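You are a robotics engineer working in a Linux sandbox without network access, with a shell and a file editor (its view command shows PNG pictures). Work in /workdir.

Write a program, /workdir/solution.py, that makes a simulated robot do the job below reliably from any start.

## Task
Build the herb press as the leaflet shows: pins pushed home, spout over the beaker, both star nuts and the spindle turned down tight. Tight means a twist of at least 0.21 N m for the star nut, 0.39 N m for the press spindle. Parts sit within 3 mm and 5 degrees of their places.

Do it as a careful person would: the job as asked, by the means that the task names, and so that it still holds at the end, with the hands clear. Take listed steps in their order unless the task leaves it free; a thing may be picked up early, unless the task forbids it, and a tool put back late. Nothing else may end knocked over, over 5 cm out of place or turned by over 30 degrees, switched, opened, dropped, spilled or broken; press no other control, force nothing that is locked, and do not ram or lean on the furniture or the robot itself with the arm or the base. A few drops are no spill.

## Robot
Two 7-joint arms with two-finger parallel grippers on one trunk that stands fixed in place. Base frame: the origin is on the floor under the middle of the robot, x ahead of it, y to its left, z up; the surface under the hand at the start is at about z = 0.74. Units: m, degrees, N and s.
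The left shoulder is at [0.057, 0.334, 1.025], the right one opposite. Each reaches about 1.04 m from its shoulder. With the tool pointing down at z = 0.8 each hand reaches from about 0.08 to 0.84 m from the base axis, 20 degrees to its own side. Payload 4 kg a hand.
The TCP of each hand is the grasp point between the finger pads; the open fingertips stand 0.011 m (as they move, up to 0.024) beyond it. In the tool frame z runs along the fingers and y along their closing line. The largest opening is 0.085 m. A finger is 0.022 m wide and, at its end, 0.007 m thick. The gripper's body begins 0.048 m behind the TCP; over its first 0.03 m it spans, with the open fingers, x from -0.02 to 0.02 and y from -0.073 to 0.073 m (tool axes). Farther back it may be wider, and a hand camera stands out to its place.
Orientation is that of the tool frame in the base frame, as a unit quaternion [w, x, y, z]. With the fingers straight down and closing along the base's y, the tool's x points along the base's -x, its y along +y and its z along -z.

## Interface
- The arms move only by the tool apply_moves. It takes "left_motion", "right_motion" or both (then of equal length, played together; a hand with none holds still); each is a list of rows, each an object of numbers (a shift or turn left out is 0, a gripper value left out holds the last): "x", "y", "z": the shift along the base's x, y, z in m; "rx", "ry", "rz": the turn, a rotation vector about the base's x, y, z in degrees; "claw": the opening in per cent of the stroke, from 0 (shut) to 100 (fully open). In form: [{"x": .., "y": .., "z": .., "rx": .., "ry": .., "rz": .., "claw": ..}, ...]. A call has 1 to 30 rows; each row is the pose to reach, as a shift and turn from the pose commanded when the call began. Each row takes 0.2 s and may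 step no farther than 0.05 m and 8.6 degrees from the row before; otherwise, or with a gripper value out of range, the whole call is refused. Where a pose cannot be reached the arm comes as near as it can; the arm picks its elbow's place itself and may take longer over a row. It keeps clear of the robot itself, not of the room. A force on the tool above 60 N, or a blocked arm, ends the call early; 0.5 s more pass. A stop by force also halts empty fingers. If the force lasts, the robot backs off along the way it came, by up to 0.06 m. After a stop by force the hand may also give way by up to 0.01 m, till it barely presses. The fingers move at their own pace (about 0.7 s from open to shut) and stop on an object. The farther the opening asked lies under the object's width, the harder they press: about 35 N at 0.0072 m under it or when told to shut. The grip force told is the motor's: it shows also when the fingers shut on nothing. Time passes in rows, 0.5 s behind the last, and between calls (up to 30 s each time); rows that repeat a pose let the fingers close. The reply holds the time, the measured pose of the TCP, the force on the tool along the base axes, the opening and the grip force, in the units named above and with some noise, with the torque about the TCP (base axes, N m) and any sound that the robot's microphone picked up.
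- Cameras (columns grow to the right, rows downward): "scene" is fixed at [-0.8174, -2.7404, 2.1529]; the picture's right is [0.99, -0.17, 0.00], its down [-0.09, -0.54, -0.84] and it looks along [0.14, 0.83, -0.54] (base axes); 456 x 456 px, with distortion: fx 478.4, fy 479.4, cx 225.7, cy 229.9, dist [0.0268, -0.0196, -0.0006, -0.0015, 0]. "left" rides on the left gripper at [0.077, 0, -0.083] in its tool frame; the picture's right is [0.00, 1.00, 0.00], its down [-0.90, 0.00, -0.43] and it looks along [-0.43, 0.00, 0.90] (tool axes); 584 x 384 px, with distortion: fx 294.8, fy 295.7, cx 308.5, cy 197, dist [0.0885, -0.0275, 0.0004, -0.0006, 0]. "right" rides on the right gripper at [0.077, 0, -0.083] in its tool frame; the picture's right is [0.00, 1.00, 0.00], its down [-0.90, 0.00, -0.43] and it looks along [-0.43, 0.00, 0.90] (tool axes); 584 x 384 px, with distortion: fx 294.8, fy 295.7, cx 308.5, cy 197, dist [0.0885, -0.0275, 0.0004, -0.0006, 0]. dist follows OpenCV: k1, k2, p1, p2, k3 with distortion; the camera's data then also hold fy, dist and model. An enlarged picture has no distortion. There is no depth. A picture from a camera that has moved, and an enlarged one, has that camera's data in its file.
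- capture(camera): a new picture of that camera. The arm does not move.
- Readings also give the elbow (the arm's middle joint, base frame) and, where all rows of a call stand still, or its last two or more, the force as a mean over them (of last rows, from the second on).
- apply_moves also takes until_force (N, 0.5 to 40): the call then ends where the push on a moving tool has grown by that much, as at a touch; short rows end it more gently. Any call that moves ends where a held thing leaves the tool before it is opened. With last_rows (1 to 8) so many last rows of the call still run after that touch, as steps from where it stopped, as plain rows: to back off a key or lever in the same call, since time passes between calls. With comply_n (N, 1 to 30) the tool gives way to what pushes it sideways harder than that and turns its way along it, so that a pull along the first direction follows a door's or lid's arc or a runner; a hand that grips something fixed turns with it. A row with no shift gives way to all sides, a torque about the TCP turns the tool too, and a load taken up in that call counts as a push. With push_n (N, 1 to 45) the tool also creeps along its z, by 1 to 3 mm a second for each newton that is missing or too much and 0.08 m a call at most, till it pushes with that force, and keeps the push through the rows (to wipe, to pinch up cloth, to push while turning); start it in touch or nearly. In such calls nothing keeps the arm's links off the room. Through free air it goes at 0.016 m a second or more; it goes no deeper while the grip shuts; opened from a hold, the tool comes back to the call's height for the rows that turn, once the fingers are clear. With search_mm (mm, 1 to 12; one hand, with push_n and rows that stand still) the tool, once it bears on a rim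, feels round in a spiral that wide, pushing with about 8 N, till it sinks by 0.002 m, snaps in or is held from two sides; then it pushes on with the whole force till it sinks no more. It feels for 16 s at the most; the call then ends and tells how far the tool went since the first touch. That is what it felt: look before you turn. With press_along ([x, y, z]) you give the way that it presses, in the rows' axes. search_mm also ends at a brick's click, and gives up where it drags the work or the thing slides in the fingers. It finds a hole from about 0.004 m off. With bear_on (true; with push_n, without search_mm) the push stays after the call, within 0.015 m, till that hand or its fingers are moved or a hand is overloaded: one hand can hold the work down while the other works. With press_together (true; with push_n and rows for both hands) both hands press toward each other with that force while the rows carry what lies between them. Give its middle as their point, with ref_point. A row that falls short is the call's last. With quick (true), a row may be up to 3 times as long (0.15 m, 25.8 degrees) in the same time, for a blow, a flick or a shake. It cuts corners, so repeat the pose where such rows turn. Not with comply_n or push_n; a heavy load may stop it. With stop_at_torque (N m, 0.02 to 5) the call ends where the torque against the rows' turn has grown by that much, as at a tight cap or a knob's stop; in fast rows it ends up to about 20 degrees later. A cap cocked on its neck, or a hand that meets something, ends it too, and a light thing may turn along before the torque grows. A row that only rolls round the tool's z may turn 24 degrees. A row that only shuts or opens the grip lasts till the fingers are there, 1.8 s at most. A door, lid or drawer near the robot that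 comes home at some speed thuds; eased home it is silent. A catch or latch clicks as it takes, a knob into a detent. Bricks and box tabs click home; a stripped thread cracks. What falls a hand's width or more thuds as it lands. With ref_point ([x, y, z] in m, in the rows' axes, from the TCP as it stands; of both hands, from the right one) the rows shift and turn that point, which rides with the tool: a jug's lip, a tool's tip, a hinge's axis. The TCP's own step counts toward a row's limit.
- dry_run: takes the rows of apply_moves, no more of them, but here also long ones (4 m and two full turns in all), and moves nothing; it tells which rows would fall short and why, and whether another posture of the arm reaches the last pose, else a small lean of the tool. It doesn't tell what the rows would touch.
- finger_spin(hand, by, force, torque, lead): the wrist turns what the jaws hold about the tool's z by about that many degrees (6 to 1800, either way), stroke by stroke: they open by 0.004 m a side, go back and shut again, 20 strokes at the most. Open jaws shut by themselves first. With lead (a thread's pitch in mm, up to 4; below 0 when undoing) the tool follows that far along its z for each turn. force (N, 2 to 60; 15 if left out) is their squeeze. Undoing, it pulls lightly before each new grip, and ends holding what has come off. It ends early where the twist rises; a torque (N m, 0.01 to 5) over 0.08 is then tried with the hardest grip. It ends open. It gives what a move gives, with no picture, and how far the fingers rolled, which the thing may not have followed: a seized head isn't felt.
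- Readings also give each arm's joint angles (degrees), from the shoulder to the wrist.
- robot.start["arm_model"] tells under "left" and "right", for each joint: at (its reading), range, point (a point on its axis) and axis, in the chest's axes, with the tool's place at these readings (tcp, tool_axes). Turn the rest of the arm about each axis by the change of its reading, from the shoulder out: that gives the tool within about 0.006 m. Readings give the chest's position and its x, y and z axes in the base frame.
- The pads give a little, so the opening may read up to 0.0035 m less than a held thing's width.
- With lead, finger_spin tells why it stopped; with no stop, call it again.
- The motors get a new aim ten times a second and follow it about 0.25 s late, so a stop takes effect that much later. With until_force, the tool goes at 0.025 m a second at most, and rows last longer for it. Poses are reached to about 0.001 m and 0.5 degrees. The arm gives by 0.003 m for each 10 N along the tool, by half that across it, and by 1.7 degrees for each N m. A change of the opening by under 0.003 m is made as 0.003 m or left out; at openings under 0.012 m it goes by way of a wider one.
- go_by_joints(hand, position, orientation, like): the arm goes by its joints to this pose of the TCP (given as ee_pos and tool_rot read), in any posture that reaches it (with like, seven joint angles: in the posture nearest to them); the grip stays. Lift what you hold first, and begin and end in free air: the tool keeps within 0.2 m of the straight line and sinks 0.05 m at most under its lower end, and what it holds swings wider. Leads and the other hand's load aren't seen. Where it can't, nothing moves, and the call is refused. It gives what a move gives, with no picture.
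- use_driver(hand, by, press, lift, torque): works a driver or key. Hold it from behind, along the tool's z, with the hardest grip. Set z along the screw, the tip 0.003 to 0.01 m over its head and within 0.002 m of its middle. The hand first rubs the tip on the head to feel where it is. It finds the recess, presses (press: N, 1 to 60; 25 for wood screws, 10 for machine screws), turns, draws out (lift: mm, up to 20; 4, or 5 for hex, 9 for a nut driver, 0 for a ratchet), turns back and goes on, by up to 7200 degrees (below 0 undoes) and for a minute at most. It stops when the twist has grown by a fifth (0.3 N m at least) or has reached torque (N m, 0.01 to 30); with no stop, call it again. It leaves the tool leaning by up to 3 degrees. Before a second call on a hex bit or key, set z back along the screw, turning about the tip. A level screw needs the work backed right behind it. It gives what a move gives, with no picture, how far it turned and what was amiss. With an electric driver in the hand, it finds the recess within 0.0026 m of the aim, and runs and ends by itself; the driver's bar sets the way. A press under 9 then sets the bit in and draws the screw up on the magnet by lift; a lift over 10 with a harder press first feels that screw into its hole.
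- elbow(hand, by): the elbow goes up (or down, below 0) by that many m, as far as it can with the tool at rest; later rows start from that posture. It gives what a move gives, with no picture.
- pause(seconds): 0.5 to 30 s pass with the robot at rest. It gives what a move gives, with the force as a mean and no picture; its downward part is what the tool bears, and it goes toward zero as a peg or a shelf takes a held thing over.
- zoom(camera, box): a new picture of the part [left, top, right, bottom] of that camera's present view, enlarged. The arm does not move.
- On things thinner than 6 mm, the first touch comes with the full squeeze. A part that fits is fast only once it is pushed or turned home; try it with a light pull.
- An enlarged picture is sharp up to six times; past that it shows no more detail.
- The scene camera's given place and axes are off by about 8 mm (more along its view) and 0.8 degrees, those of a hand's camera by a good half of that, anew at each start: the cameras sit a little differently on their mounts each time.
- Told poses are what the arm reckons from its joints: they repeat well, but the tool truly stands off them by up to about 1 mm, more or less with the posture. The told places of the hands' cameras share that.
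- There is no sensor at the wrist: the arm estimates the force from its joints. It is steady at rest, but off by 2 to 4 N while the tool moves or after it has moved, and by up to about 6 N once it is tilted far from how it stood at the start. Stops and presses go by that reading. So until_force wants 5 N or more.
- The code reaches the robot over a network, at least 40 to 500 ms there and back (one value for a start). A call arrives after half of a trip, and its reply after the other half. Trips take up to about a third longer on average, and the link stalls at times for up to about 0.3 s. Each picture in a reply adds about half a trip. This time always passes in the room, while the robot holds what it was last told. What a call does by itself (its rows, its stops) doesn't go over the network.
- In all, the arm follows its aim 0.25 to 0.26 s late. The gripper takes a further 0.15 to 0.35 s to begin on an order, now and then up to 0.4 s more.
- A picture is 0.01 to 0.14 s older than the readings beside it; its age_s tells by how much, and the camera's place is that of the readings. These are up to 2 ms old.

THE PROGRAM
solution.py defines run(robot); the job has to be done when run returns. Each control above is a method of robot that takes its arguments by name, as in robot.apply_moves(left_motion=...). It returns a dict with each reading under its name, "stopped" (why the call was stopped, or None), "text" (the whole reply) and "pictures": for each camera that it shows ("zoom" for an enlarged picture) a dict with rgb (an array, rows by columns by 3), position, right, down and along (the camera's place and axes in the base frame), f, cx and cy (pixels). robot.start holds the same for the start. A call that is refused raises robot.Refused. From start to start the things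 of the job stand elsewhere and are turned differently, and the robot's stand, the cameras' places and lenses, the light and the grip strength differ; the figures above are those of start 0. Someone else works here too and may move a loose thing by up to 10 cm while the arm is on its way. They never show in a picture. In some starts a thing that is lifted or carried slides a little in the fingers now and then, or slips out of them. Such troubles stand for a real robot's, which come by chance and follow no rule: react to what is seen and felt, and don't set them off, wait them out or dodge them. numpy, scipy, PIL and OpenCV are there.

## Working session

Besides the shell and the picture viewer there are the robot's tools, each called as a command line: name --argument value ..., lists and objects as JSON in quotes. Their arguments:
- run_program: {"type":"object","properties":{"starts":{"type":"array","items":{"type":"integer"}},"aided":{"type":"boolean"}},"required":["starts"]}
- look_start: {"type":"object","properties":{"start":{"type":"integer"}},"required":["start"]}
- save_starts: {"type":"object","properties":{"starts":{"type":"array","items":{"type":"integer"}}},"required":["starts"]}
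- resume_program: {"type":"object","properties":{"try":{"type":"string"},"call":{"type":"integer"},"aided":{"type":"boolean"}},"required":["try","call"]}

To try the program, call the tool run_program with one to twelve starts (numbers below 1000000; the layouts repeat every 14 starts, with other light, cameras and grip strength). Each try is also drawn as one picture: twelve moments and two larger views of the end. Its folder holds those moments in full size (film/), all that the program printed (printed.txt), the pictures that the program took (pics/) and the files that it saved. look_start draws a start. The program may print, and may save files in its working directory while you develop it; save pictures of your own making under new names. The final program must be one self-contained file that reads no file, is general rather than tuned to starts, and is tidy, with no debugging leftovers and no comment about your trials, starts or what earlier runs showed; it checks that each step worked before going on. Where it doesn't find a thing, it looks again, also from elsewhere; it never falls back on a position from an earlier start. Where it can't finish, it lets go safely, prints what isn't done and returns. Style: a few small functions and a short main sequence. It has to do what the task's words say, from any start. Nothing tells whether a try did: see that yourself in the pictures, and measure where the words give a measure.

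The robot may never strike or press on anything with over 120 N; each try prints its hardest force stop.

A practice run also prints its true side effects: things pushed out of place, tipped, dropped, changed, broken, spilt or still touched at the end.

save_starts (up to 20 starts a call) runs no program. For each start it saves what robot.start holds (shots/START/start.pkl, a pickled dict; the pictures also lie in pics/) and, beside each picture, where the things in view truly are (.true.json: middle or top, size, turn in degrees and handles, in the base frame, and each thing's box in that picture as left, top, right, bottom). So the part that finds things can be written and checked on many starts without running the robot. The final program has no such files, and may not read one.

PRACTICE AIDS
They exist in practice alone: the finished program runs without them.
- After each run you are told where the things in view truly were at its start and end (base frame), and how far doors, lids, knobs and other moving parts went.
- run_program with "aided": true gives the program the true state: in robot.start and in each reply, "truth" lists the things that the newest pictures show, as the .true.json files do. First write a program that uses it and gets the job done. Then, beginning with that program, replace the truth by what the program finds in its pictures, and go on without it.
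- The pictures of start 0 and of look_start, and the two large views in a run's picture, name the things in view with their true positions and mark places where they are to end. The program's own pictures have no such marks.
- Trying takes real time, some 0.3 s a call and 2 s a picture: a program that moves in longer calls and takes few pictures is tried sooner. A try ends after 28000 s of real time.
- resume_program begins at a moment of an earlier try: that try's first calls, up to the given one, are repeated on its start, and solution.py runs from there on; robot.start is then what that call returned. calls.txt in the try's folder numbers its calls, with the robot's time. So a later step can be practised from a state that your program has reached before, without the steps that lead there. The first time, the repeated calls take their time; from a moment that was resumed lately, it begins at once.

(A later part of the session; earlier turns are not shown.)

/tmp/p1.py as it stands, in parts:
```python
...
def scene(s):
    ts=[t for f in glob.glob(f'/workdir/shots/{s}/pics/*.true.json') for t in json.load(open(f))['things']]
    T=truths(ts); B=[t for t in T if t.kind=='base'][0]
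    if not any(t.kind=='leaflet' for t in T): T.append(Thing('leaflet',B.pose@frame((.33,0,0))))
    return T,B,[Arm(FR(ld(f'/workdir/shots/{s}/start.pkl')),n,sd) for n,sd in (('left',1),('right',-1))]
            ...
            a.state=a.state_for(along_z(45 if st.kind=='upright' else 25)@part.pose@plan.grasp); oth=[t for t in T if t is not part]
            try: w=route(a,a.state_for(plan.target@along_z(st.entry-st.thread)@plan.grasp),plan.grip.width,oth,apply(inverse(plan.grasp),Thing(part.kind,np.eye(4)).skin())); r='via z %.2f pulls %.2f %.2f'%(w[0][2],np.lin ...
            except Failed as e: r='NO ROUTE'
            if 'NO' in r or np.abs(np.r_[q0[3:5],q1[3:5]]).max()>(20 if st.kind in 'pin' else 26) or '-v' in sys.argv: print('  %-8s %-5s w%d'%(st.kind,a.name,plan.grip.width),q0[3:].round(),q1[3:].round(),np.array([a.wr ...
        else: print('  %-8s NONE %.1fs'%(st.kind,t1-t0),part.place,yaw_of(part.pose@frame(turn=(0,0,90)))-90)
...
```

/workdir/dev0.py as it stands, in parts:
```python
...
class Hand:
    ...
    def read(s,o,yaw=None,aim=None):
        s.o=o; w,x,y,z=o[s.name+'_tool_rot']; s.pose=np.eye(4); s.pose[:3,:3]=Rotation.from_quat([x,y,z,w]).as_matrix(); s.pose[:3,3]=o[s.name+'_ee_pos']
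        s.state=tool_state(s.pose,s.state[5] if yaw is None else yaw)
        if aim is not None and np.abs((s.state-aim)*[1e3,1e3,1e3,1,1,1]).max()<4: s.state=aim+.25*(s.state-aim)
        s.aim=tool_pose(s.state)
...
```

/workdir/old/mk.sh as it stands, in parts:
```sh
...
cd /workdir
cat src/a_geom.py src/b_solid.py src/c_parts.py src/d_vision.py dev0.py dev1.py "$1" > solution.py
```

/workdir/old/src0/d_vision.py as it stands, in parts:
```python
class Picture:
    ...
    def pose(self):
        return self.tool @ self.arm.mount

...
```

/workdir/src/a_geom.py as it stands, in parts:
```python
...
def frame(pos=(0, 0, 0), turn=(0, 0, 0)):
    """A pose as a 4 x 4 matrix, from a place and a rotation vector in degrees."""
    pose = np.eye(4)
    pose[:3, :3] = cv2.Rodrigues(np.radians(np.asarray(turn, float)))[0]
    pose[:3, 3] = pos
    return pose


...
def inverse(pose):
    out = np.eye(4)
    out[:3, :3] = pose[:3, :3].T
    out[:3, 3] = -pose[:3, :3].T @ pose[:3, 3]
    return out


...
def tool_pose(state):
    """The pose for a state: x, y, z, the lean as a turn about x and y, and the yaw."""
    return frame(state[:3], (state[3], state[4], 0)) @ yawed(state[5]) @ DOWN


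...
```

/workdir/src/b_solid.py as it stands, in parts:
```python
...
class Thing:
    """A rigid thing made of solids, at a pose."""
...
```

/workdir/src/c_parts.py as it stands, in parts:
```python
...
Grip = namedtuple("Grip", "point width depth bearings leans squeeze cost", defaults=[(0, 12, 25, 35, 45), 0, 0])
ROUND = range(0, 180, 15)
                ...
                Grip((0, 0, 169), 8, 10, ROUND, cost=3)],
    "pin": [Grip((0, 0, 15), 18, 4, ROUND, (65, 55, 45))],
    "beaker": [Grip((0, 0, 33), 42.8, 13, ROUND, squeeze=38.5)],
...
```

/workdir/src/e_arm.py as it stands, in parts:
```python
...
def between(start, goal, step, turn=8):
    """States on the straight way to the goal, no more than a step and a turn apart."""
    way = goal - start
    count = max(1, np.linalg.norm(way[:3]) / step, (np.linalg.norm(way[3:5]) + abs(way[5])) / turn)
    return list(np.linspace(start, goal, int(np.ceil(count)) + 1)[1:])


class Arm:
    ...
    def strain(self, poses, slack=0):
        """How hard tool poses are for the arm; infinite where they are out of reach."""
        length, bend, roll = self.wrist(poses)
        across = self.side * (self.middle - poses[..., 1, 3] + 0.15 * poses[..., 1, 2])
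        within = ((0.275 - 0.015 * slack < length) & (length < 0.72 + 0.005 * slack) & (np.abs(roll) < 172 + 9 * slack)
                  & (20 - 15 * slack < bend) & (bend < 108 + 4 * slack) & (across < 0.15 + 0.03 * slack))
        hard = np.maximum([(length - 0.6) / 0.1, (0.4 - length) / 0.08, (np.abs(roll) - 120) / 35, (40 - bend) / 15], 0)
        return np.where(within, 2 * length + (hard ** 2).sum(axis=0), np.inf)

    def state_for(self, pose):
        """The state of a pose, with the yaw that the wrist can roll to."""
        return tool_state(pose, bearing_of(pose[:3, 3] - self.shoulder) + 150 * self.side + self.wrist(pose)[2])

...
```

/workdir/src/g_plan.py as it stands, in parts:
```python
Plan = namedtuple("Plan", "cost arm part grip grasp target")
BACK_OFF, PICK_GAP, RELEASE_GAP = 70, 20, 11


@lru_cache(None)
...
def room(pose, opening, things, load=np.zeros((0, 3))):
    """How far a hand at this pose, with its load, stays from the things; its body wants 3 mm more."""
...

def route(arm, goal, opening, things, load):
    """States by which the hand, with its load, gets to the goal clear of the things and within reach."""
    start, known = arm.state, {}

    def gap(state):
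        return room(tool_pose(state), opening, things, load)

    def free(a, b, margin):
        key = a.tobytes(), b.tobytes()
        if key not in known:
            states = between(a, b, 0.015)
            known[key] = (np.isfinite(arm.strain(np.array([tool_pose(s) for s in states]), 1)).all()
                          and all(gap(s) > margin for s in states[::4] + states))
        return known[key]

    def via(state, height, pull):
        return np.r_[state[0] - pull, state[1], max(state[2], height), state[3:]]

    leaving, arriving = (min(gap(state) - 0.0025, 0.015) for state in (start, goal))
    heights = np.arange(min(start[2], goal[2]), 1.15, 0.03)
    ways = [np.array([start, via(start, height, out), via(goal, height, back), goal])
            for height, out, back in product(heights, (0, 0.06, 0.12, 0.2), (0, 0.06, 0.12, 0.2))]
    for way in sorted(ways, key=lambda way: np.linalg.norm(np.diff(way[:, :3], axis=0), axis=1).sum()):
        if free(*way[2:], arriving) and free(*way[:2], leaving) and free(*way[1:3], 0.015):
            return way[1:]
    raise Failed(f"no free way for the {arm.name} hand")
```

```bash
cd /workdir && python3 - <<'E'
p='src/c_parts.py'; s=open(p).read()
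s=s.replace('''"pin": [Grip((0, 0, 15), 18, 4, ROUND, (65, 55, 45))],''','''"pin": [Grip((0, 0, 19), 18, 4, ROUND, (90, 80, 72, 65))],''')
open(p,'w').write(s)
p='src/g_plan.py'; s=open(p).read()
a=s.index('def route(')
s=s[:a]+'''def route(arm, start, goal, opening, things, load=np.zeros((0, 3)), lowest=0):
    """Three states by which the hand, with its load, gets to the goal clear of the things and within reach."""
    known = {}

    def gap(state):
        return room(tool_pose(state), opening, things, load)

    def free(a, b, margin):
        key = a.tobytes(), b.tobytes()
        if key not in known:
            states = between(a, b, 0.015)
            known[key] = (np.isfinite(arm.strain(np.array([tool_pose(s) for s in states]), 1)).all()
                          and all(gap(s) > margin for s in states[::4] + states))
        return known[key]

    def via(state, height, pull):
        return np.r_[state[0] - pull[0], state[1] + arm.side * pull[1], max(state[2], height), state[3:]]

    leaving, arriving = (min(gap(state) - 0.0025, 0.015) for state in (start, goal))
    heights = np.arange(max(lowest, min(start[2], goal[2])), 1.15, 0.03)
    ways = [np.array([start, via(start, height, out), via(goal, height, back), goal])
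            for height, out, back in product(heights, PULLS, PULLS)]
    ways.sort(key=lambda way: np.linalg.norm(np.diff(way[:, :3], axis=0), axis=1).sum())
    return next((way[1:] for way in ways
                 if free(*way[2:], arriving) and free(*way[:2], leaving) and free(*way[1:3], 0.015)), None)
'''
s=s.replace('''BACK_OFF, PICK_GAP, RELEASE_GAP = 70, 20, 11
''','''BACK_OFF, PICK_GAP, RELEASE_GAP = 70, 20, 11
PULLS = ((0, 0), (0.06, 0), (0.12, 0), (0.2, 0), (0, 0.08), (0.06, 0.15), (-0.08, 0))
''')
open(p,'w').write(s)
p='/tmp/p1.py'; s=open(p).read()
s=s.replace("w=route(a,a.state_for(plan.target","w=route(a,a.state,a.state_for(plan.target").replace("except Failed as e","except TypeError as e").replace("(20 if st.kind in 'pin' else 26)","(0 if st.kind in 'pin' else 26 if st.kind!='spindle' else 99)")
open(p,'w').write(s)
E
(python3 /tmp/p1.py 0 1 2 3 4 5 6 > /tmp/o1 &  python3 /tmp/p1.py 7 8 9 10 11 12 13 > /tmp/o2; wait); cat /tmp/o1 /tmp/o2 | cut -c1-150
```

```text
layout 0 [0.5975 0.1   ] [array([0.9275, 0.1   ])]
  pin      right w18 [ -6. -17. -19.] [  0. -18.   0.] [  0.31  39.97  56.44   0.65  62.3  103.15] via z 0.86 pulls 0.00 0.16 1.6+0.3s
  pin      right w18 [   0.    0. -199.] [  30.    0. -180.] [  0.38  39.05 -68.87   0.54  31.59 -22.08] via z 0.82 pulls 0.00 0.16 0.7+0.1s
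  spindle  NONE 0.2s [0.5442 0.4053 0.7466] -18.0
layout 1 [0.5985 0.1   ] [array([0.9285, 0.1   ])]
  missing upright
  pin      NONE 1.6s [ 0.414  -0.2597  0.7573] 7.0
  pin      right w18 [  -0.    0. -173.] [   0.    0. -180.] [  0.35  36.59 -49.59   0.62  64.18 -55.09] via z 0.83 pulls 0.00 0.08 0.2+0.1s
layout 2 [0.6475 0.1   ] [array([0.9775, 0.1   ])]
  missing upright
  pin      NONE 2.5s [ 0.556  -0.2864  0.7573] 34.00000000000003
  pin      right w18 [  -0.    0. -146.] [  15.    0. -180.] [  0.52  50.71   3.77   0.62  52.64 -39.28] via z 0.83 pulls 0.00 0.08 0.2+0.1s
  spindle  NONE 0.5s [0.7354 0.3379 0.7466] 71.0
layout 3 [ 0.6985 -0.05  ] [array([ 1.0285, -0.05  ])]
  pin      right w18 [ -4. -17. -14.] [  0. -18.   0.] [  0.42  32.54 102.76   0.62  54.16 114.28] via z 0.86 pulls 0.00 0.16 2.3+0.3s
  pin      right w18 [   0.    0. -194.] [  30.    0. -180.] [  0.52  50.67 -32.62   0.6   50.36  -4.51] via z 0.82 pulls 0.00 0.08 0.9+0.2s
  pan      NONE 1.4s [ 0.7528 -0.2599  0.74  ] -170.0
  spindle  NONE 0.0s [0.7599 0.0116 0.7466] -186.0
layout 4 [0.5475 0.05  ] [array([0.85, 0.02])]
  pin      right w18 [-11. -14. -39.] [  0. -18.   0.] [ 0.31 43.92 42.92  0.58 55.85 91.06] via z 0.83 pulls 0.00 0.16 1.7+0.3s
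  pin      right w18 [  -6.   -8. -219.] [  15.  -10. -181.] [   0.3    36.59 -117.27    0.45   27.59  -75.15] via z 0.80 pulls 0.00 0.16 1.0+0.2s
layout 5 [ 0.5985 -0.05  ] [array([ 0.9285, -0.05  ])]
  pin      right w18 [   2.  -10. -168.] [ -15.  -10. -179.] [  0.38  30.39 -39.55   0.63  74.54 -68.21] via z 0.83 pulls 0.00 0.06 2.2+0.4s
  pin      right w18 [  -0.    0. -168.] [  30.    0. -180.] [  0.43  42.57 -33.91   0.51  35.26  -5.4 ] via z 0.82 pulls 0.00 0.08 0.9+0.2s
layout 6 [ 0.6485 -0.05  ] [array([ 0.9785, -0.05  ])]
  pin      right w18 [   1.  -10. -173.] [ -15.  -10. -179.] [  0.36  28.41 -38.22   0.67  78.26 -59.89] via z 0.86 pulls 0.00 0.00 1.9+0.6s
  pin      right w18 [  -0.    0. -173.] [  30.    0. -180.] [  0.4   40.12 -33.96   0.56  42.49  -4.91] via z 0.82 pulls 0.00 0.16 0.6+0.2s
  missing nut
layout 7 [0.6475 0.05  ] [array([0.9775, 0.05  ])]
  pin      right w18 [  1. -18.   3.] [  0. -18.   0.] [  0.44  29.61 124.7    0.65  59.88 108.59] via z 0.86 pulls 0.00 0.16 1.9+0.4s
  pin      right w18 [  -0.    0. -177.] [  30.    0. -180.] [  0.55  54.7  -17.88   0.57  39.57 -14.59] via z 0.88 pulls 0.00 0.08 0.8+0.4s
layout 8 [ 0.5985 -0.05  ] [array([ 0.9285, -0.05  ])]
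  pin      right w18 [  -1.  -10. -184.] [ -15.  -10. -179.] [  0.3   30.14 -82.57   0.63  74.54 -68.21] via z 0.83 pulls 0.00 0.06 1.8+0.3s
  pin      right w18 [   0.    0. -184.] [  30.    0. -180.] [  0.36  37.46 -44.6    0.51  35.26  -5.4 ] via z 0.82 pulls 0.00 0.16 0.7+0.2s
  spindle  NONE 0.0s [0.6789 0.1166 0.7466] -186.0
layout 9 [0.5485 0.    ] [array([ 0.839, -0.008])]
  pin      right w18 [  -1.  -10. -188.] [ -15.  -10. -179.] [   0.28   34.41 -112.39    0.64   76.55  -73.45] via z 0.83 pulls 0.00 0.06 0.9+0.3s
  missing pin
layout 10 [0.6985 0.    ] [array([1.0285, 0.    ])]
  pin      right w18 [   8.  -16. -155.] [ -14.  -18. -178.] [  0.4   20.73 -11.54   0.7   79.56 -56.81] via z 0.83 pulls 0.00 0.16 2.4+0.2s
  pin      right w18 [  -0.    0. -155.] [  30.    0. -180.] [  0.45  44.82 -11.45   0.61  48.83  -8.8 ] via z 0.82 pulls 0.00 0.16 0.6+0.1s
  pan      NONE 0.0s [ 0.7875 -0.1909  0.74  ] -177.0
  spindle  NONE 0.1s [0.8414 0.3489 0.7466] -96.0
layout 11 [ 0.5985 -0.05  ] [array([ 0.9285, -0.05  ])]
  pin      right w18 [  -0.  -10. -182.] [ -15.  -10. -179.] [  0.31  26.91 -54.81   0.63  74.54 -68.21] via z 0.86 pulls 0.00 0.00 2.1+0.5s
  pin      right w18 [   0.    0. -182.] [  30.    0. -180.] [  0.35  36.97 -45.21   0.51  35.26  -5.4 ] via z 0.85 pulls 0.00 0.16 0.7+0.2s
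layout 12 [0.5975 0.05  ] [array([0.898, 0.08 ])]
  pin      right w18 [ -6. -17. -20.] [  0. -18.   0.] [ 0.34 43.57 51.98  0.61 57.39 99.63] via z 0.80 pulls 0.00 0.16 2.3+0.1s
  pin      right w18 [   0.    0. -200.] [  30.    0. -180.] [  0.39  39.44 -80.8    0.52  31.93 -16.45] via z 0.82 pulls 0.00 0.16 1.0+0.2s
layout 13 [0.6985 0.05  ] [array([1.0285, 0.05  ])]
  pin      right w18 [  1. -18.   2.] [  0. -18.   0.] [  0.39  31.24  99.74   0.68  63.96 118.46] via z 0.80 pulls 0.00 0.16 2.0+0.1s
  pin      right w18 [  -0.    0. -178.] [  30.    0. -180.] [  0.49  48.54 -32.61   0.62  48.08 -13.13] via z 0.82 pulls 0.00 0.16 0.7+0.2s
  crossbar NONE 0.0s [0.83  0.307 0.74 ] -2.0
```

```bash
cd /workdir && python3 - <<'E'
p='src/c_parts.py'; s=open(p).read()
s=s.replace('''(90, 80, 72, 65)''','''(90, 80, 75, 70, 65)''')
open(p,'w').write(s)
p='src/e_arm.py'; s=open(p).read()
s=s.replace("0.275 - 0.015 * slack","0.26 - 0.008 * slack").replace("20 - 15 * slack","13 - 5 * slack")
open(p,'w').write(s)
p='/tmp/p1.py'; s=open(p).read()
s=s.replace("""    if not any(t.kind=='leaflet'""","""    ups=[t for t in T if t.kind=='upright']
    if len(ups)==1: T.append(Thing('upright',ups[0].pose@frame((0,-.055 if (inverse([t for t in T if t.kind=='rest'][0].pose)@ups[0].pose)[1,3]>.05 else .055,0))))
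    if not any(t.kind=='leaflet'""")
open(p,'w').write(s)
E
(python3 /tmp/p1.py 0 1 2 3 4 5 6 > /tmp/o1 &  python3 /tmp/p1.py 7 8 9 10 11 12 13 > /tmp/o2; wait); cat /tmp/o1 /tmp/o2 | cut -c1-130
```

```text
layout 0 [0.5975 0.1   ] [array([0.9275, 0.1   ])]
  pin      right w18 [ -5. -14. -19.] [  0. -15.   0.] [  0.33  38.17  65.28   0.66  64.56 107.77] via z 0.86 pulls 0.00 0.16 2.7+
  pin      right w18 [   0.    0. -199.] [  30.    0. -180.] [  0.38  39.05 -68.87   0.54  31.59 -22.08] via z 0.82 pulls 0.00 0.1
layout 1 [0.5985 0.1   ] [array([0.9285, 0.1   ])]
  pin      right w18 [  2. -15.   7.] [  0. -15.   0.] [  0.26  31.82  72.28   0.66  64.63 107.95] via z 0.86 pulls 0.00 0.16 2.7+
  pin      right w18 [  -0.    0. -173.] [  30.    0. -180.] [  0.35  36.59 -49.59   0.54  31.74 -22.02] via z 0.82 pulls 0.00 0.0
layout 7 [0.6475 0.05  ] [array([0.9775, 0.05  ])]
  pin      right w18 [  1. -20.   3.] [  0. -20.  -0.] [  0.43  27.88 118.13   0.64  58.36 105.18] via z 0.86 pulls 0.00 0.16 2.8+
  pin      right w18 [  -0.    0. -177.] [  30.    0. -180.] [  0.55  54.7  -17.88   0.57  39.57 -14.59] via z 0.88 pulls 0.00 0.0
layout 8 [ 0.5985 -0.05  ] [array([ 0.9285, -0.05  ])]
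  pin      right w18 [  -1.  -10. -184.] [ -15.  -10. -179.] [  0.3   30.14 -82.57   0.63  74.54 -68.21] via z 0.83 pulls 0.00 0.0
  pin      right w18 [   0.    0. -184.] [  30.    0. -180.] [  0.36  37.46 -44.6    0.51  35.26  -5.4 ] via z 0.82 pulls 0.00 0.1
  spindle  NONE 0.0s [0.6789 0.1166 0.7466] -186.0
layout 9 [0.5485 0.    ] [array([ 0.839, -0.008])]
  pin      right w18 [  -1.  -10. -188.] [ -15.  -10. -179.] [   0.28   34.41 -112.39    0.64   76.55  -73.45] via z 0.83 pulls 0.
  missing pin
layout 10 [0.6985 0.    ] [array([1.0285, 0.    ])]
  pin      right w18 [  6. -14.  25.] [  0. -15.   0.] [  0.38  23.52 152.93   0.66  61.88 120.69] via z 0.83 pulls 0.00 0.16 3.3+
  pin      right w18 [  -0.    0. -155.] [  30.    0. -180.] [ 0.48 47.41 -1.91  0.61 48.83 -8.8 ] via z 0.82 pulls 0.00 0.16 0.8+
  pan      NONE 0.0s [ 0.7875 -0.1909  0.74  ] -177.0
  spindle  NONE 0.1s [0.8414 0.3489 0.7466] -96.0
layout 11 [ 0.5985 -0.05  ] [array([ 0.9285, -0.05  ])]
  pin      right w18 [  -0.  -10. -182.] [ -15.  -10. -179.] [  0.31  26.91 -54.81   0.63  74.54 -68.21] via z 0.86 pulls 0.00 0.0
  pin      right w18 [   0.    0. -182.] [  30.    0. -180.] [  0.35  36.97 -45.21   0.51  35.26  -5.4 ] via z 0.85 pulls 0.00 0.1
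layout 12 [0.5975 0.05  ] [array([0.898, 0.08 ])]
  pin      right w18 [ -7. -19. -20.] [  0. -20.  -0.] [ 0.34 45.08 47.18  0.61 56.42 96.14] via z 0.80 pulls 0.00 0.16 3.2+0.1s
  pin      right w18 [   0.    0. -200.] [  30.    0. -180.] [  0.39  39.44 -80.8    0.52  31.93 -16.45] via z 0.82 pulls 0.00 0.1
layout 13 [0.6985 0.05  ] [array([1.0285, 0.05  ])]
  pin      right w18 [  1. -20.   2.] [  0. -20.   0.] [  0.38  30.87  92.57   0.67  61.7  115.09] via z 0.80 pulls 0.00 0.16 2.8+
  pin      right w18 [  -0.    0. -178.] [  30.    0. -180.] [  0.49  48.54 -32.61   0.62  48.08 -13.13] via z 0.82 pulls 0.00 0.1
  crossbar NONE 0.0s [0.83  0.307 0.74 ] -2.0Traceback (most recent call last):
  File "/tmp/p1.py", line 16, in <module>
    T,B,arms=scene(s); built=[]; print('layout',s,B.place[:2],[t.place[:2] for t in T if t.kind=='leaflet'])
             ~~~~~^^^
  File "/tmp/p1.py", line 9, in scene
    if len(ups)==1: T.append(Thing('upright',ups[0].pose@frame((0,-.055 if (inverse([t for t in T if t.kind=='rest'][0].pose)@ups[0].pose)[1,3]>.05 else .055,0))))
                                                                                    ~~~~~~~~~~~~~~~~~~~~~~~~~~~~~~~~^^^
IndexError: list index out of range
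```

```bash
cd /workdir && cat src/g_plan.py | sed -n 1,70p | head -12; cat t/11.py t/12.py t/13.py | head -70; grep -h -i "stop\|leave\|left the" runs/01*/printed.txt | cut -c1-220 | sort | uniq | head -12
```

```text
Plan = namedtuple("Plan", "cost arm part grip grasp target")
BACK_OFF, PICK_GAP, RELEASE_GAP = 70, 20, 11
PULLS = ((0, 0), (0.06, 0), (0.12, 0), (0.2, 0), (0, 0.08), (0.06, 0.15), (-0.08, 0))


@lru_cache(None)
def hand_skin(opening):
    """Points on the fingers, and on the rest of the hand."""
    solids = gripper(round(min(opening, 85)))
    return np.vstack([s.skin(0.004) for s in solids[:4]]), np.vstack([s.skin(0.009) for s in solids[4:]])
def run(robot):
    L,R=Hand(robot,'left'),Hand(robot,'right'); L.read(robot.start,0)
    grip(L,50,3); rel(L,(0,0,.07))
    bar=T('crossbar',yawed(0,(.615,.105,.904)))
    ps=[]
    for i,(yaw,lean,az) in enumerate([(90,15,-20),(180,30,-20)]):
        L.go(view([.615,.105,.92],yaw,lean,az,.25,15)); ps.append(look(L,f'bar{i}',(100,0,500,270)))
    print(fit(bar,ps,[.002,.002,.001,0,0,1]),bar.pose[:3,3],yaw_of(bar.pose)); draw(ps[0],[bar])
    t=T('spindle',yawed(-18,(.472,.429,.753))@frame(turn=(0,-85,0))@frame((0,0,-.076)))
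    G=frame((0,0,.037),(0,45,0))@yawed(180)@DOWN@frame((0,0,-.0205))
    G2=frame((0,0,.037),(0,45,0))@DOWN@frame((0,0,-.0205))
    for g in (G,G2): print(tool_state(t.pose@g,180),(t.pose@g)[:3,0])
    pick(L,t,G,162,40,0,'sp',spread=(.003,.003,.0005,2,2,3),lift=.25)
    seat=bar.pose@frame((0,0,.016)); q=at(t,seat@yawed(160),0); print(q)
    L.go(np.r_[L.state[:3],q[3:]],up(q,.05),up(q,.008)); p=look(L,'sp3'); t.pose=L.pose@t.held; draw(p,[t,bar],[t])
    L.go(up(q,-.02),step=.002,until_force=6); rep(L,'down'); off(L,t,seat@yawed(160)); p=look(L,'sp4'); print(truth(robot.capture(camera='left'),'spindle'))
    grip(L,36); p=look(L,'sp5'); print(truth(robot.capture(camera='left'),'spindle'))
    robot.pause(seconds=3);print(truth(robot.capture(camera='left'),'spindle'))
def run(robot):
    L,R=Hand(robot,'left'),Hand(robot,'right'); L.read(robot.start,0)
    rel(L,-L.pose[:3,2]*.07,step=.02)
    c=np.array([.6145,.1055]); z=.9865; bar=80.
    def q(z,yaw): return np.r_[c+[-.0013,.0006],z,-5,-11,yaw]
    for k in range(12):
        y0=bar-30+180*np.floor((280-(bar-30))/180)
        L.go(up(L.state,.0),np.r_[L.state[:2],z+.045,L.state[3:]],q(z+.045,y0),claw=50/.852)
        L.go(q(z+.0067,y0),step=.01)
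        if k==0: look(L,'t0')
        o=L.go(q(z+.0047,y0-207),stop_at_torque=.3); rep(L,'stroke')
        turned=y0-L.state[5]-27; bar-=turned; z-=.004*turned/360
        print(truth(robot.capture(camera='left'),'spindle'),wrap(bar))
        if o['stopped']: break
        L.go(L.state+[0,0,0,0,0,27])
    for i in range(16):
        L.go(L.state+[0,0,0,0,0,-4],L.state+[0,0,0,0,0,-4],L.state+[0,0,0,0,0,-4]); rep(L,'turn')
        if i%4==3: o=robot.capture(camera='left'); print(truth(o,'spindle'),truth(o,'base'),truth(o,'plate'))
        if L.o['left_moment'][2]>1.1: break
    look(L,'t1')
def run(robot):
    L,R=Hand(robot,'left'),Hand(robot,'right'); L.read(robot.start,0)
    L.go(L.state+[0,0,0,0,0,27])
    c=np.array([.6145,.1055]); z=.9815; bar=-135.
    def q(z,yaw): return np.r_[c+[-.0013,.0006],z,-5,-11,yaw]
    for k in range(20):
        y0=bar-30+180*np.floor((280-(bar-30))/180)
        L.go(up(L.state,.0),np.r_[L.state[:2],z+.045,L.state[3:]],q(z+.045,y0),claw=50/.852)
        L.go(q(z+.0067,y0),step=.01)
        if k==0: look(L,'t0')
        o=L.go(q(z+.0047,y0-207),stop_at_torque=.5); rep(L,'stroke')
        turned=y0-L.state[5]-27; bar-=turned; z-=.002*turned/360
        print(truth(robot.capture(camera='left'),'spindle'),wrap(bar))
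        if o['stopped']: break
        L.go(L.state+[0,0,0,0,0,27])
    for i in range(16):
        L.go(L.state+[0,0,0,0,0,-2],L.state+[0,0,0,0,0,-2],L.state+[0,0,0,0,0,-2]); rep(L,'turn')
        if i%4==3: o=robot.capture(camera='left'); print(truth(o,'spindle'),truth(o,'base'),truth(o,'plate'))
        if L.o['left_moment'][2]>1.1: break
    look(L,'t1')
!! left stopped in row 13 (left hand): the force on the tool changed by as much as was asked; the commanded pose now lies on the row's line, as far along as the tool got []
!! left stopped in row 4 (left hand): the force on the tool changed by as much as was asked; the commanded pose now lies on the row's line, as far along as the tool got []
!! right stopped in row 6 (right hand): the force on the tool changed by as much as was asked; the commanded pose now lies on the row's line, as far along as the tool got []
!! right stopped in row 8 (right hand): the force on the tool changed by as much as was asked; the commanded pose now lies on the row's line, as far along as the tool got []
['stopped', 'text', 'time', 'left_ee_pos', 'left_tool_rot', 'left_force', 'left_mean force', 'left_moment', 'left_gripper_width', 'left_finger_force', 'left_joint angles', 'left_elbow', 'right_ee_pos', 'right_tool_rot', 
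at t 367.6 [600.4 266.  778.2  -0.4  -0.4  60.5] F [-0.4, 0.3, 1.4] M [0.03, 0.09, -0.16] w 0.0508 g 0.2 ["stopped in row 8 (left hand): the force on the tool changed by as much as was asked; the commanded pose now lies 
down t 175.1 [524.2 106.1 792.8  -0.1  -0.2   0.1] F [1.0, 0.0, 0.1] M [-0.01, 0.11, 0.12] w 0.0428 g 20.6 ["stopped in row 8 (right hand): the force on the tool changed by as much as was asked; the commanded pose now li
down t 219.8 [574.9  64.3 847.1   0.   -0.3 -44.7] F [0.8, 0.3, -0.3] M [-0.12, -0.02, -0.04] w 0.004 g 32.1 ["stopped in row 11 (right hand): the force on the tool changed by as much as was asked; the commanded pose now
down t 234.9 [667.5 -10.8 965.6  -0.2   0.4 -92.3] F [0.5, -0.3, 0.9] M [-0.01, -0.05, 0.12] w 0.004 g 31.9 ["stopped in row 6 (right hand): the force on the tool changed by as much as was asked; the commanded pose now l
down t 253.0 [614.8 104.9 873.8   0.3   0.3 -59.5] F [-1.0, 0.6, -1.7] M [-0.25, -0.19, 0.12] w 0.0752 g 19.2 ["stopped in row 14 (right hand): the force on the tool changed by as much as was asked; the commanded pose no
down t 285.6 [614.4 104.8 898.1   0.   -0.  -59.9] F [-0.2, -0.6, -1.2] M [-0.04, -0.08, 0.01] w 0.024 g 34.8 ["stopped in row 14 (right hand): the force on the tool changed by as much as was asked; the commanded pose no
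down t 380.9 [616.6 185.3 965.4   0.   -0.   90.2] F [0.5, 0.5, 2.1] M [0.16, 0.16, -0.03] w 0.0328 g 35.0 ["stopped in row 4 (left hand): the force on the tool changed by as much as was asked; the commanded pose now lie
```

```bash
cd /workdir && for r in 015 016 017 018 019 020; do echo == $r; tail -n 22 runs/${r}_start0/printed.txt | cut -c1-170; done | grep -v "^\[(" | cut -c1-150 | head -110
```

```text
== 015
left_tool_rot: [0.003, 0.093, 0.996, 0.004]
left_force: [0.4, -0.3, 1.2]
left_mean force: [0.4, -0.22, 1.16]
left_moment: [0.2, 0.19, -0.12]
left_gripper_width: 0.0488
left_finger_force: 0.1
left_joint angles: [-3.9, 46.0, -41.4, 64.9, 29.6, 78.7, 156.9]
left_elbow: [0.3589, 0.357, 1.3201]
right_ee_pos: [0.4002, -0.42, 1.0976]
right_tool_rot: [0.001, 0.501, 0.865, 0.001]
right_force: [1.1, 0.3, -2.2]
right_mean force: [1.02, 0.29, -2.27]
right_moment: [-0.15, 0.2, -0.05]
right_gripper_width: 0.038
right_finger_force: 0.0
right_joint angles: [-61.7, 10.8, -56.1, 90.0, 9.0, 84.0, 124.9]
right_elbow: [0.0879, -0.3989, 1.439]
chest position: [-0.0001, 0.0, 1.0248]
chest axes: [[1.0, 0.0, 0.0], [0.0, 1.0, 0.0], [0.0, 0.0, 1.0]]
fingers rolled: 820.0
strokes: 6
== 016
['stopped', 'text', 'time', 'left_ee_pos', 'left_tool_rot', 'left_force', 'left_mean force', 'left_moment', 'left_gripper_width', 'left_finger_force',
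grip t 521.3 [614.7 182.7 952.4   0.5  -0.   89.4] F [-0.3, -0.5, 1.0] M [0.09, -0.04, -0.21] w 0.0308 g 34.5 []
turn t 522.8 [614.8 182.4 952.4   0.4  -0.1  85.7] F [0.3, -0.1, 0.1] M [0.0, 0.03, -0.25] w 0.0288 g 34.8 []
turn t 524.4 [614.7 182.5 952.4   0.4  -0.1  81.4] F [-0.4, 0.4, 0.7] M [0.06, 0.0, -0.16] w 0.0288 g 34.7 []
turn t 525.9 [614.7 182.5 952.4   0.4  -0.1  77.5] F [-0.3, 0.4, 0.8] M [0.13, 0.04, -0.14] w 0.0288 g 34.7 []
turn t 527.5 [614.7 182.5 952.4   0.4  -0.1  73.7] F [-0.2, 0.6, 0.7] M [0.09, 0.02, -0.03] w 0.0288 g 35.1 []
([0.615, 0.185, 0.932], 135.0, 0) [([0.583, 0.105, 0.774], -90.0, 0)] [([0.615, 0.104, 0.912], -90.0, 0)]
turn t 529.6 [614.6 182.5 952.4   0.4  -0.2  69.5] F [0.3, 0.5, 0.5] M [0.12, -0.04, -0.09] w 0.0288 g 35.2 []
turn t 531.2 [614.6 182.6 952.4   0.4  -0.   65.6] F [-0.3, 0.4, 0.7] M [0.04, -0.05, -0.08] w 0.0288 g 34.9 []
turn t 532.8 [614.6 182.7 952.4   0.4  -0.2  61.6] F [-0.7, 0.3, 1.8] M [0.05, -0.09, -0.01] w 0.0288 g 34.7 []
turn t 534.3 [614.5 182.7 952.3   0.4  -0.2  57.6] F [-0.2, 0.8, 1.6] M [0.12, 0.09, -0.02] w 0.0288 g 34.3 []
([0.616, 0.185, 0.932], 119.0, 0) [([0.583, 0.105, 0.774], -90.0, 0)] [([0.616, 0.104, 0.912], -90.0, 0)]
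turn t 536.5 [614.4 182.8 952.3   0.3  -0.1  53.6] F [0.9, 0.7, 1.0] M [0.11, 0.23, -0.03] w 0.0288 g 34.7 []
turn t 538.0 [614.3 182.9 952.3   0.3  -0.1  49.3] F [0.2, 0.1, 1.4] M [0.12, 0.03, 0.01] w 0.0288 g 35.1 []
turn t 539.6 [614.2 183.  952.3   0.3  -0.1  45.5] F [0.1, -0.1, 1.0] M [0.16, 0.01, 0.03] w 0.0288 g 34.8 []
turn t 541.1 [614.1 183.  952.3   0.3  -0.1  41.5] F [-0.3, 0.1, 0.8] M [0.12, 0.0, -0.03] w 0.0288 g 35.0 []
([0.616, 0.185, 0.932], 102.0, 0) [([0.583, 0.105, 0.774], -90.0, 0)] [([0.616, 0.104, 0.912], -90.0, 0)]
turn t 543.3 [614.1 183.1 952.3   0.3  -0.1  37.7] F [0.9, 0.1, 0.8] M [0.07, 0.17, -0.04] w 0.0288 g 34.5 []
turn t 544.8 [614.4 182.7 952.3   0.4  -0.1  33.8] F [0.0, 0.7, 0.1] M [0.12, 0.03, -0.1] w 0.0288 g 34.4 []
turn t 546.4 [614.4 182.9 952.3   0.4  -0.   29.5] F [0.0, 0.7, 0.7] M [-0.04, 0.06, -0.23] w 0.0288 g 33.9 []
turn t 547.9 [614.3 182.9 952.3   0.5  -0.   25.8] F [-0.5, 0.4, 0.1] M [0.0, -0.07, -0.15] w 0.0288 g 35.2 []
([0.616, 0.184, 0.932], 87.0, 0) [([0.583, 0.105, 0.774], -90.0, 0)] [([0.616, 0.104, 0.912], -90.0, 0)]
== 017
stroke t 600.9 [613.8 182.3 950.8   0.4  -0.4  25.5] F [0.1, -0.6, 0.6] M [-0.14, 0.12, -0.17] w 0.0288 g 34.6 []
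([0.615, 0.183, 0.93], -33.0, 1)
grip t 609.7 [614.2 182.9 950.5   0.4  -0.1 145.6] F [0.3, 0.0, 1.0] M [0.15, 0.06, -0.04] w 0.0288 g 35.1 []
stroke t 613.6 [615.1 184.4 950.2   0.2  -0.2  41.6] F [-0.4, 3.4, 1.3] M [-0.17, 0.11, -0.21] w 0.0288 g 35.2 ['stopped in row 14 (left hand): the to
([0.615, 0.185, 0.93], -137.0, 0)
turn t 616.6 [615.3 184.3 950.2   0.2  -0.2  40.2] F [0.3, 1.3, 0.5] M [-0.14, 0.04, -0.12] w 0.0288 g 35.2 []
turn t 618.0 [615.4 184.4 950.2   0.2  -0.2  39. ] F [-0.1, 2.3, 0.0] M [0.41, 0.04, 0.44] w 0.0288 g 34.5 []
turn t 619.5 [615.3 184.3 950.2   0.3  -0.3  37.3] F [0.3, 4.7, 0.0] M [-0.56, 0.09, 0.46] w 0.0288 g 34.6 []
turn t 621.0 [615.3 184.3 950.3   0.5  -0.3  35. ] F [0.4, 1.0, 0.5] M [-0.11, 0.11, 0.31] w 0.0288 g 34.5 []
([0.616, 0.185, 0.93], -144.0, 0) [([0.583, 0.105, 0.774], -90.0, 0)] [([0.615, 0.105, 0.912], -91.0, 0)]
turn t 623.1 [615.3 184.3 950.2   0.5  -0.3  33.4] F [0.1, 3.0, 1.0] M [-0.07, 0.11, 0.65] w 0.0288 g 34.4 []
turn t 624.6 [615.3 184.3 950.3   0.5  -0.3  31.3] F [-0.7, 0.2, 1.7] M [0.52, 0.03, 0.68] w 0.0288 g 34.9 []
turn t 626.2 [615.3 184.3 950.3   0.4  -0.4  29.4] F [-0.3, 0.2, 1.2] M [-0.16, 0.16, 0.48] w 0.0288 g 34.7 []
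turn t 627.7 [615.3 184.3 950.3   0.5  -0.5  27.5] F [0.0, 2.2, 1.2] M [0.32, 0.2, 0.75] w 0.0292 g 35.1 []
([0.616, 0.185, 0.93], -151.0, 0) [([0.583, 0.105, 0.774], -90.0, 0)] [([0.614, 0.105, 0.912], -91.0, 0)]
turn t 629.8 [615.1 184.2 950.3   0.5  -0.5  25.7] F [-0.4, 0.6, 0.8] M [0.28, 0.25, 0.65] w 0.0292 g 34.5 []
turn t 631.3 [615.3 184.3 950.3   0.6  -0.5  23.8] F [0.6, -0.1, 0.8] M [-0.24, 0.19, 0.69] w 0.0296 g 34.3 []
turn t 632.9 [615.6 184.3 950.4   0.5  -0.   21.5] F [0.8, 1.3, 0.1] M [0.01, 0.16, 0.55] w 0.03 g 34.6 []
turn t 634.5 [615.3 184.2 950.4   0.5  -0.   19.6] F [-1.0, -0.4, 0.4] M [0.45, 0.01, 0.65] w 0.0304 g 34.9 []
([0.616, 0.185, 0.93], -153.0, 0) [([0.583, 0.105, 0.774], -90.0, 0)] [([0.614, 0.105, 0.912], -91.0, 0)]
turn t 636.7 [615.6 184.3 950.5   0.5  -0.2  17.4] F [0.3, -0.3, 0.5] M [0.07, -0.11, 0.73] w 0.0308 g 35.2 []
turn t 638.2 [615.4 184.2 950.5   0.5  -0.3  15.5] F [-0.7, 0.3, 0.3] M [-0.12, 0.03, 0.59] w 0.0312 g 35.0 []
== 018
0.8764834 [0.6143 0.1058 0.9045] -0.4543258985257915
[  0.4964   0.4211   0.7653 -12.3607 -38.0423 162.    ] [ 0.7286 -0.2367  0.6428]
[  0.4964   0.4211   0.7653 -12.3607 -38.0423 342.    ] [-0.7286  0.2367 -0.6428]
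sp 0.52830034 [0.5433 0.4101 0.7463] [-12.404  -84.9583 -13.0282]
at t 659.6 [495.4 424.4 764.3 -11.4 -39.  163.3] F [-1.4, -0.4, 1.8] M [0.17, -0.08, 0.06] w 0.04 g 0.1 []
grip t 662.1 [495.4 424.8 765.6 -11.6 -39.1 163.6] F [-0.3, -0.4, 4.3] M [0.39, 0.09, 0.02] w 0.0156 g 34.9 []
sp1 share 0.48 slid [-1.9  -0.4   2.95] [ 0.   -2.49  0.  ]
lift t 667.2 [ 495.   423.8 1034.5  -11.4  -38.7  163.5] F [-0.2, 1.3, -1.5] M [-0.1, 0.14, -0.27] w 0.0156 g 34.3 []
sp2 share 0.5 slid [-2.06 -0.41  3.03] [-0.   -0.92  0.  ]
[  0.6007   0.1109   0.972  -15.7257 -42.1628 -20.4543]
down t 681.2 [601.5 110.  963.3 -15.7 -42.5 -20.5] F [0.0, -0.4, 1.1] M [0.25, 0.01, -0.16] w 0.0152 g 35.2 ["stopped in row 12 (left hand): the force
   off seat [-1.3437  0.4018 -8.63  ] [-0.2  0.3  0. ]
== 019
stroke t 791.1 [613.1 104.9 984.   -5.2 -11.3  53.2] F [0.0, -0.2, 0.8] M [0.05, -0.01, -0.12] w 0.0496 g 0.0 ['stopped in row 3 (left hand): the torq
turn t 793.2 [613.7 105.7 984.4  -5.2 -11.2  49.6] F [0.2, 1.4, 0.9] M [0.2, -0.08, -0.05] w 0.0496 g 0.3 []
turn t 795.5 [613.4 106.6 984.1  -5.4 -11.6  45.6] F [2.6, -1.2, 2.4] M [0.34, 0.07, -0.03] w 0.05 g 0.8 []
turn t 797.0 [613.7 106.9 984.2  -5.  -11.5  41.4] F [0.8, 0.7, 1.0] M [0.12, 0.03, -0.11] w 0.05 g 0.9 []
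turn t 798.5 [613.7 107.  984.4  -5.1 -11.3  37.3] F [0.2, -0.2, 1.7] M [0.23, -0.06, -0.06] w 0.05 g 1.1 []
turn t 800.5 [613.9 107.1 984.1  -5.  -11.6  33.6] F [1.1, -0.1, 2.3] M [0.17, -0.03, -0.02] w 0.05 g 1.0 []
turn t 802.1 [613.8 106.9 984.   -5.2 -11.3  29.4] F [2.8, -0.5, 0.4] M [0.12, -0.03, 0.01] w 0.05 g 0.6 []
turn t 803.6 [613.8 106.9 984.4  -5.1 -11.3  25.6] F [2.4, -0.5, 1.3] M [0.18, 0.0, 0.09] w 0.05 g 0.8 []
turn t 805.1 [613.9 106.8 984.5  -5.3 -11.6  21.6] F [1.9, -0.2, 1.9] M [0.14, -0.01, 0.03] w 0.05 g 0.7 []
turn t 807.2 [614.1 106.8 984.9  -5.1 -11.6  17.6] F [2.5, -0.5, 2.3] M [0.12, 0.25, 0.01] w 0.05 g 0.3 []
turn t 808.8 [614.1 106.8 985.1  -5.3 -11.7  13.5] F [2.3, -0.7, 1.9] M [0.05, 0.05, 0.04] w 0.05 g 0.8 []
turn t 810.3 [614.1 106.6 985.3  -5.  -11.6   9.5] F [3.2, -0.6, 2.7] M [0.01, 0.16, 0.01] w 0.05 g 0.5 []
turn t 811.9 [614.  106.4 985.3  -5.3 -11.5   5.5] F [2.7, -0.8, 2.7] M [0.26, 0.07, -0.08] w 0.05 g 0.7 []
turn t 814.1 [613.5 105.8 985.1  -5.  -11.6   1.6] F [2.8, -0.7, 3.3] M [0.2, 0.1, -0.1] w 0.05 g 0.5 []
turn t 815.6 [613.5 105.8 985.3  -5.2 -11.5  -2.5] F [3.1, -2.0, 3.5] M [0.26, 0.11, 0.0] w 0.05 g 0.8 []
turn t 817.2 [613.3 105.6 985.4  -5.1 -11.6  -6.5] F [2.9, -1.6, 2.7] M [0.2, 0.18, -0.06] w 0.05 g 0.6 []
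turn t 818.7 [613.  105.3 984.5  -5.1 -11.3 -10.5] F [3.0, -2.5, 2.5] M [0.41, 0.21, 0.06] w 0.05 g 0.6 []
== 020
stroke t 838.4 [613.3 105.4 986.6  -5.2 -10.6 -12.1] F [-0.2, 0.2, 1.2] M [0.2, 0.18, -0.08] w 0.0496 g 0.3 []
stroke t 856.5 [613.3 105.4 985.6  -5.  -11.1 -12.1] F [1.5, 0.7, 1.9] M [0.06, 0.26, 0.15] w 0.05 g 1.0 []
stroke t 874.7 [613.3 105.6 984.1  -5.  -11.2 -12.2] F [0.4, 0.0, 1.9] M [0.07, 0.08, -0.11] w 0.05 g 0.7 []
stroke t 893.1 [613.1 105.  983.3  -4.9 -11.3 -12.1] F [-0.4, 0.2, 2.2] M [0.09, 0.0, 0.06] w 0.05 g 0.8 []
stroke t 911.8 [613.1 105.3 982.2  -4.9 -10.6 -12.2] F [0.1, -2.2, 1.5] M [0.17, 0.04, -0.07] w 0.05 g 1.0 []
stroke t 929.6 [613.4 106.  981.2  -5.1 -11.1 -11.9] F [0.6, -0.4, 1.9] M [0.06, 0.13, -0.27] w 0.05 g 0.2 []
stroke t 947.1 [613.4 105.5 980.1  -5.  -11.5  22.5] F [0.1, -0.6, 0.5] M [0.27, 0.22, 0.05] w 0.0468 g 0.9 ['stopped in row 3 (left hand): the torque
turn t 949.3 [613.4 105.9 979.9  -4.9 -11.3  21.1] F [-0.3, -0.5, 0.5] M [0.17, 0.22, 0.45] w 0.048 g 4.3 []
turn t 950.8 [613.4 105.9 979.9  -5.1 -11.2  19.6] F [-0.8, -0.2, 0.4] M [0.03, 0.17, 0.7] w 0.048 g 4.0 []
turn t 952.3 [613.4 106.  979.8  -5.4 -11.1  17.7] F [-1.4, 0.1, 0.6] M [0.0, 0.13, 0.8] w 0.0484 g 5.5 []
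```

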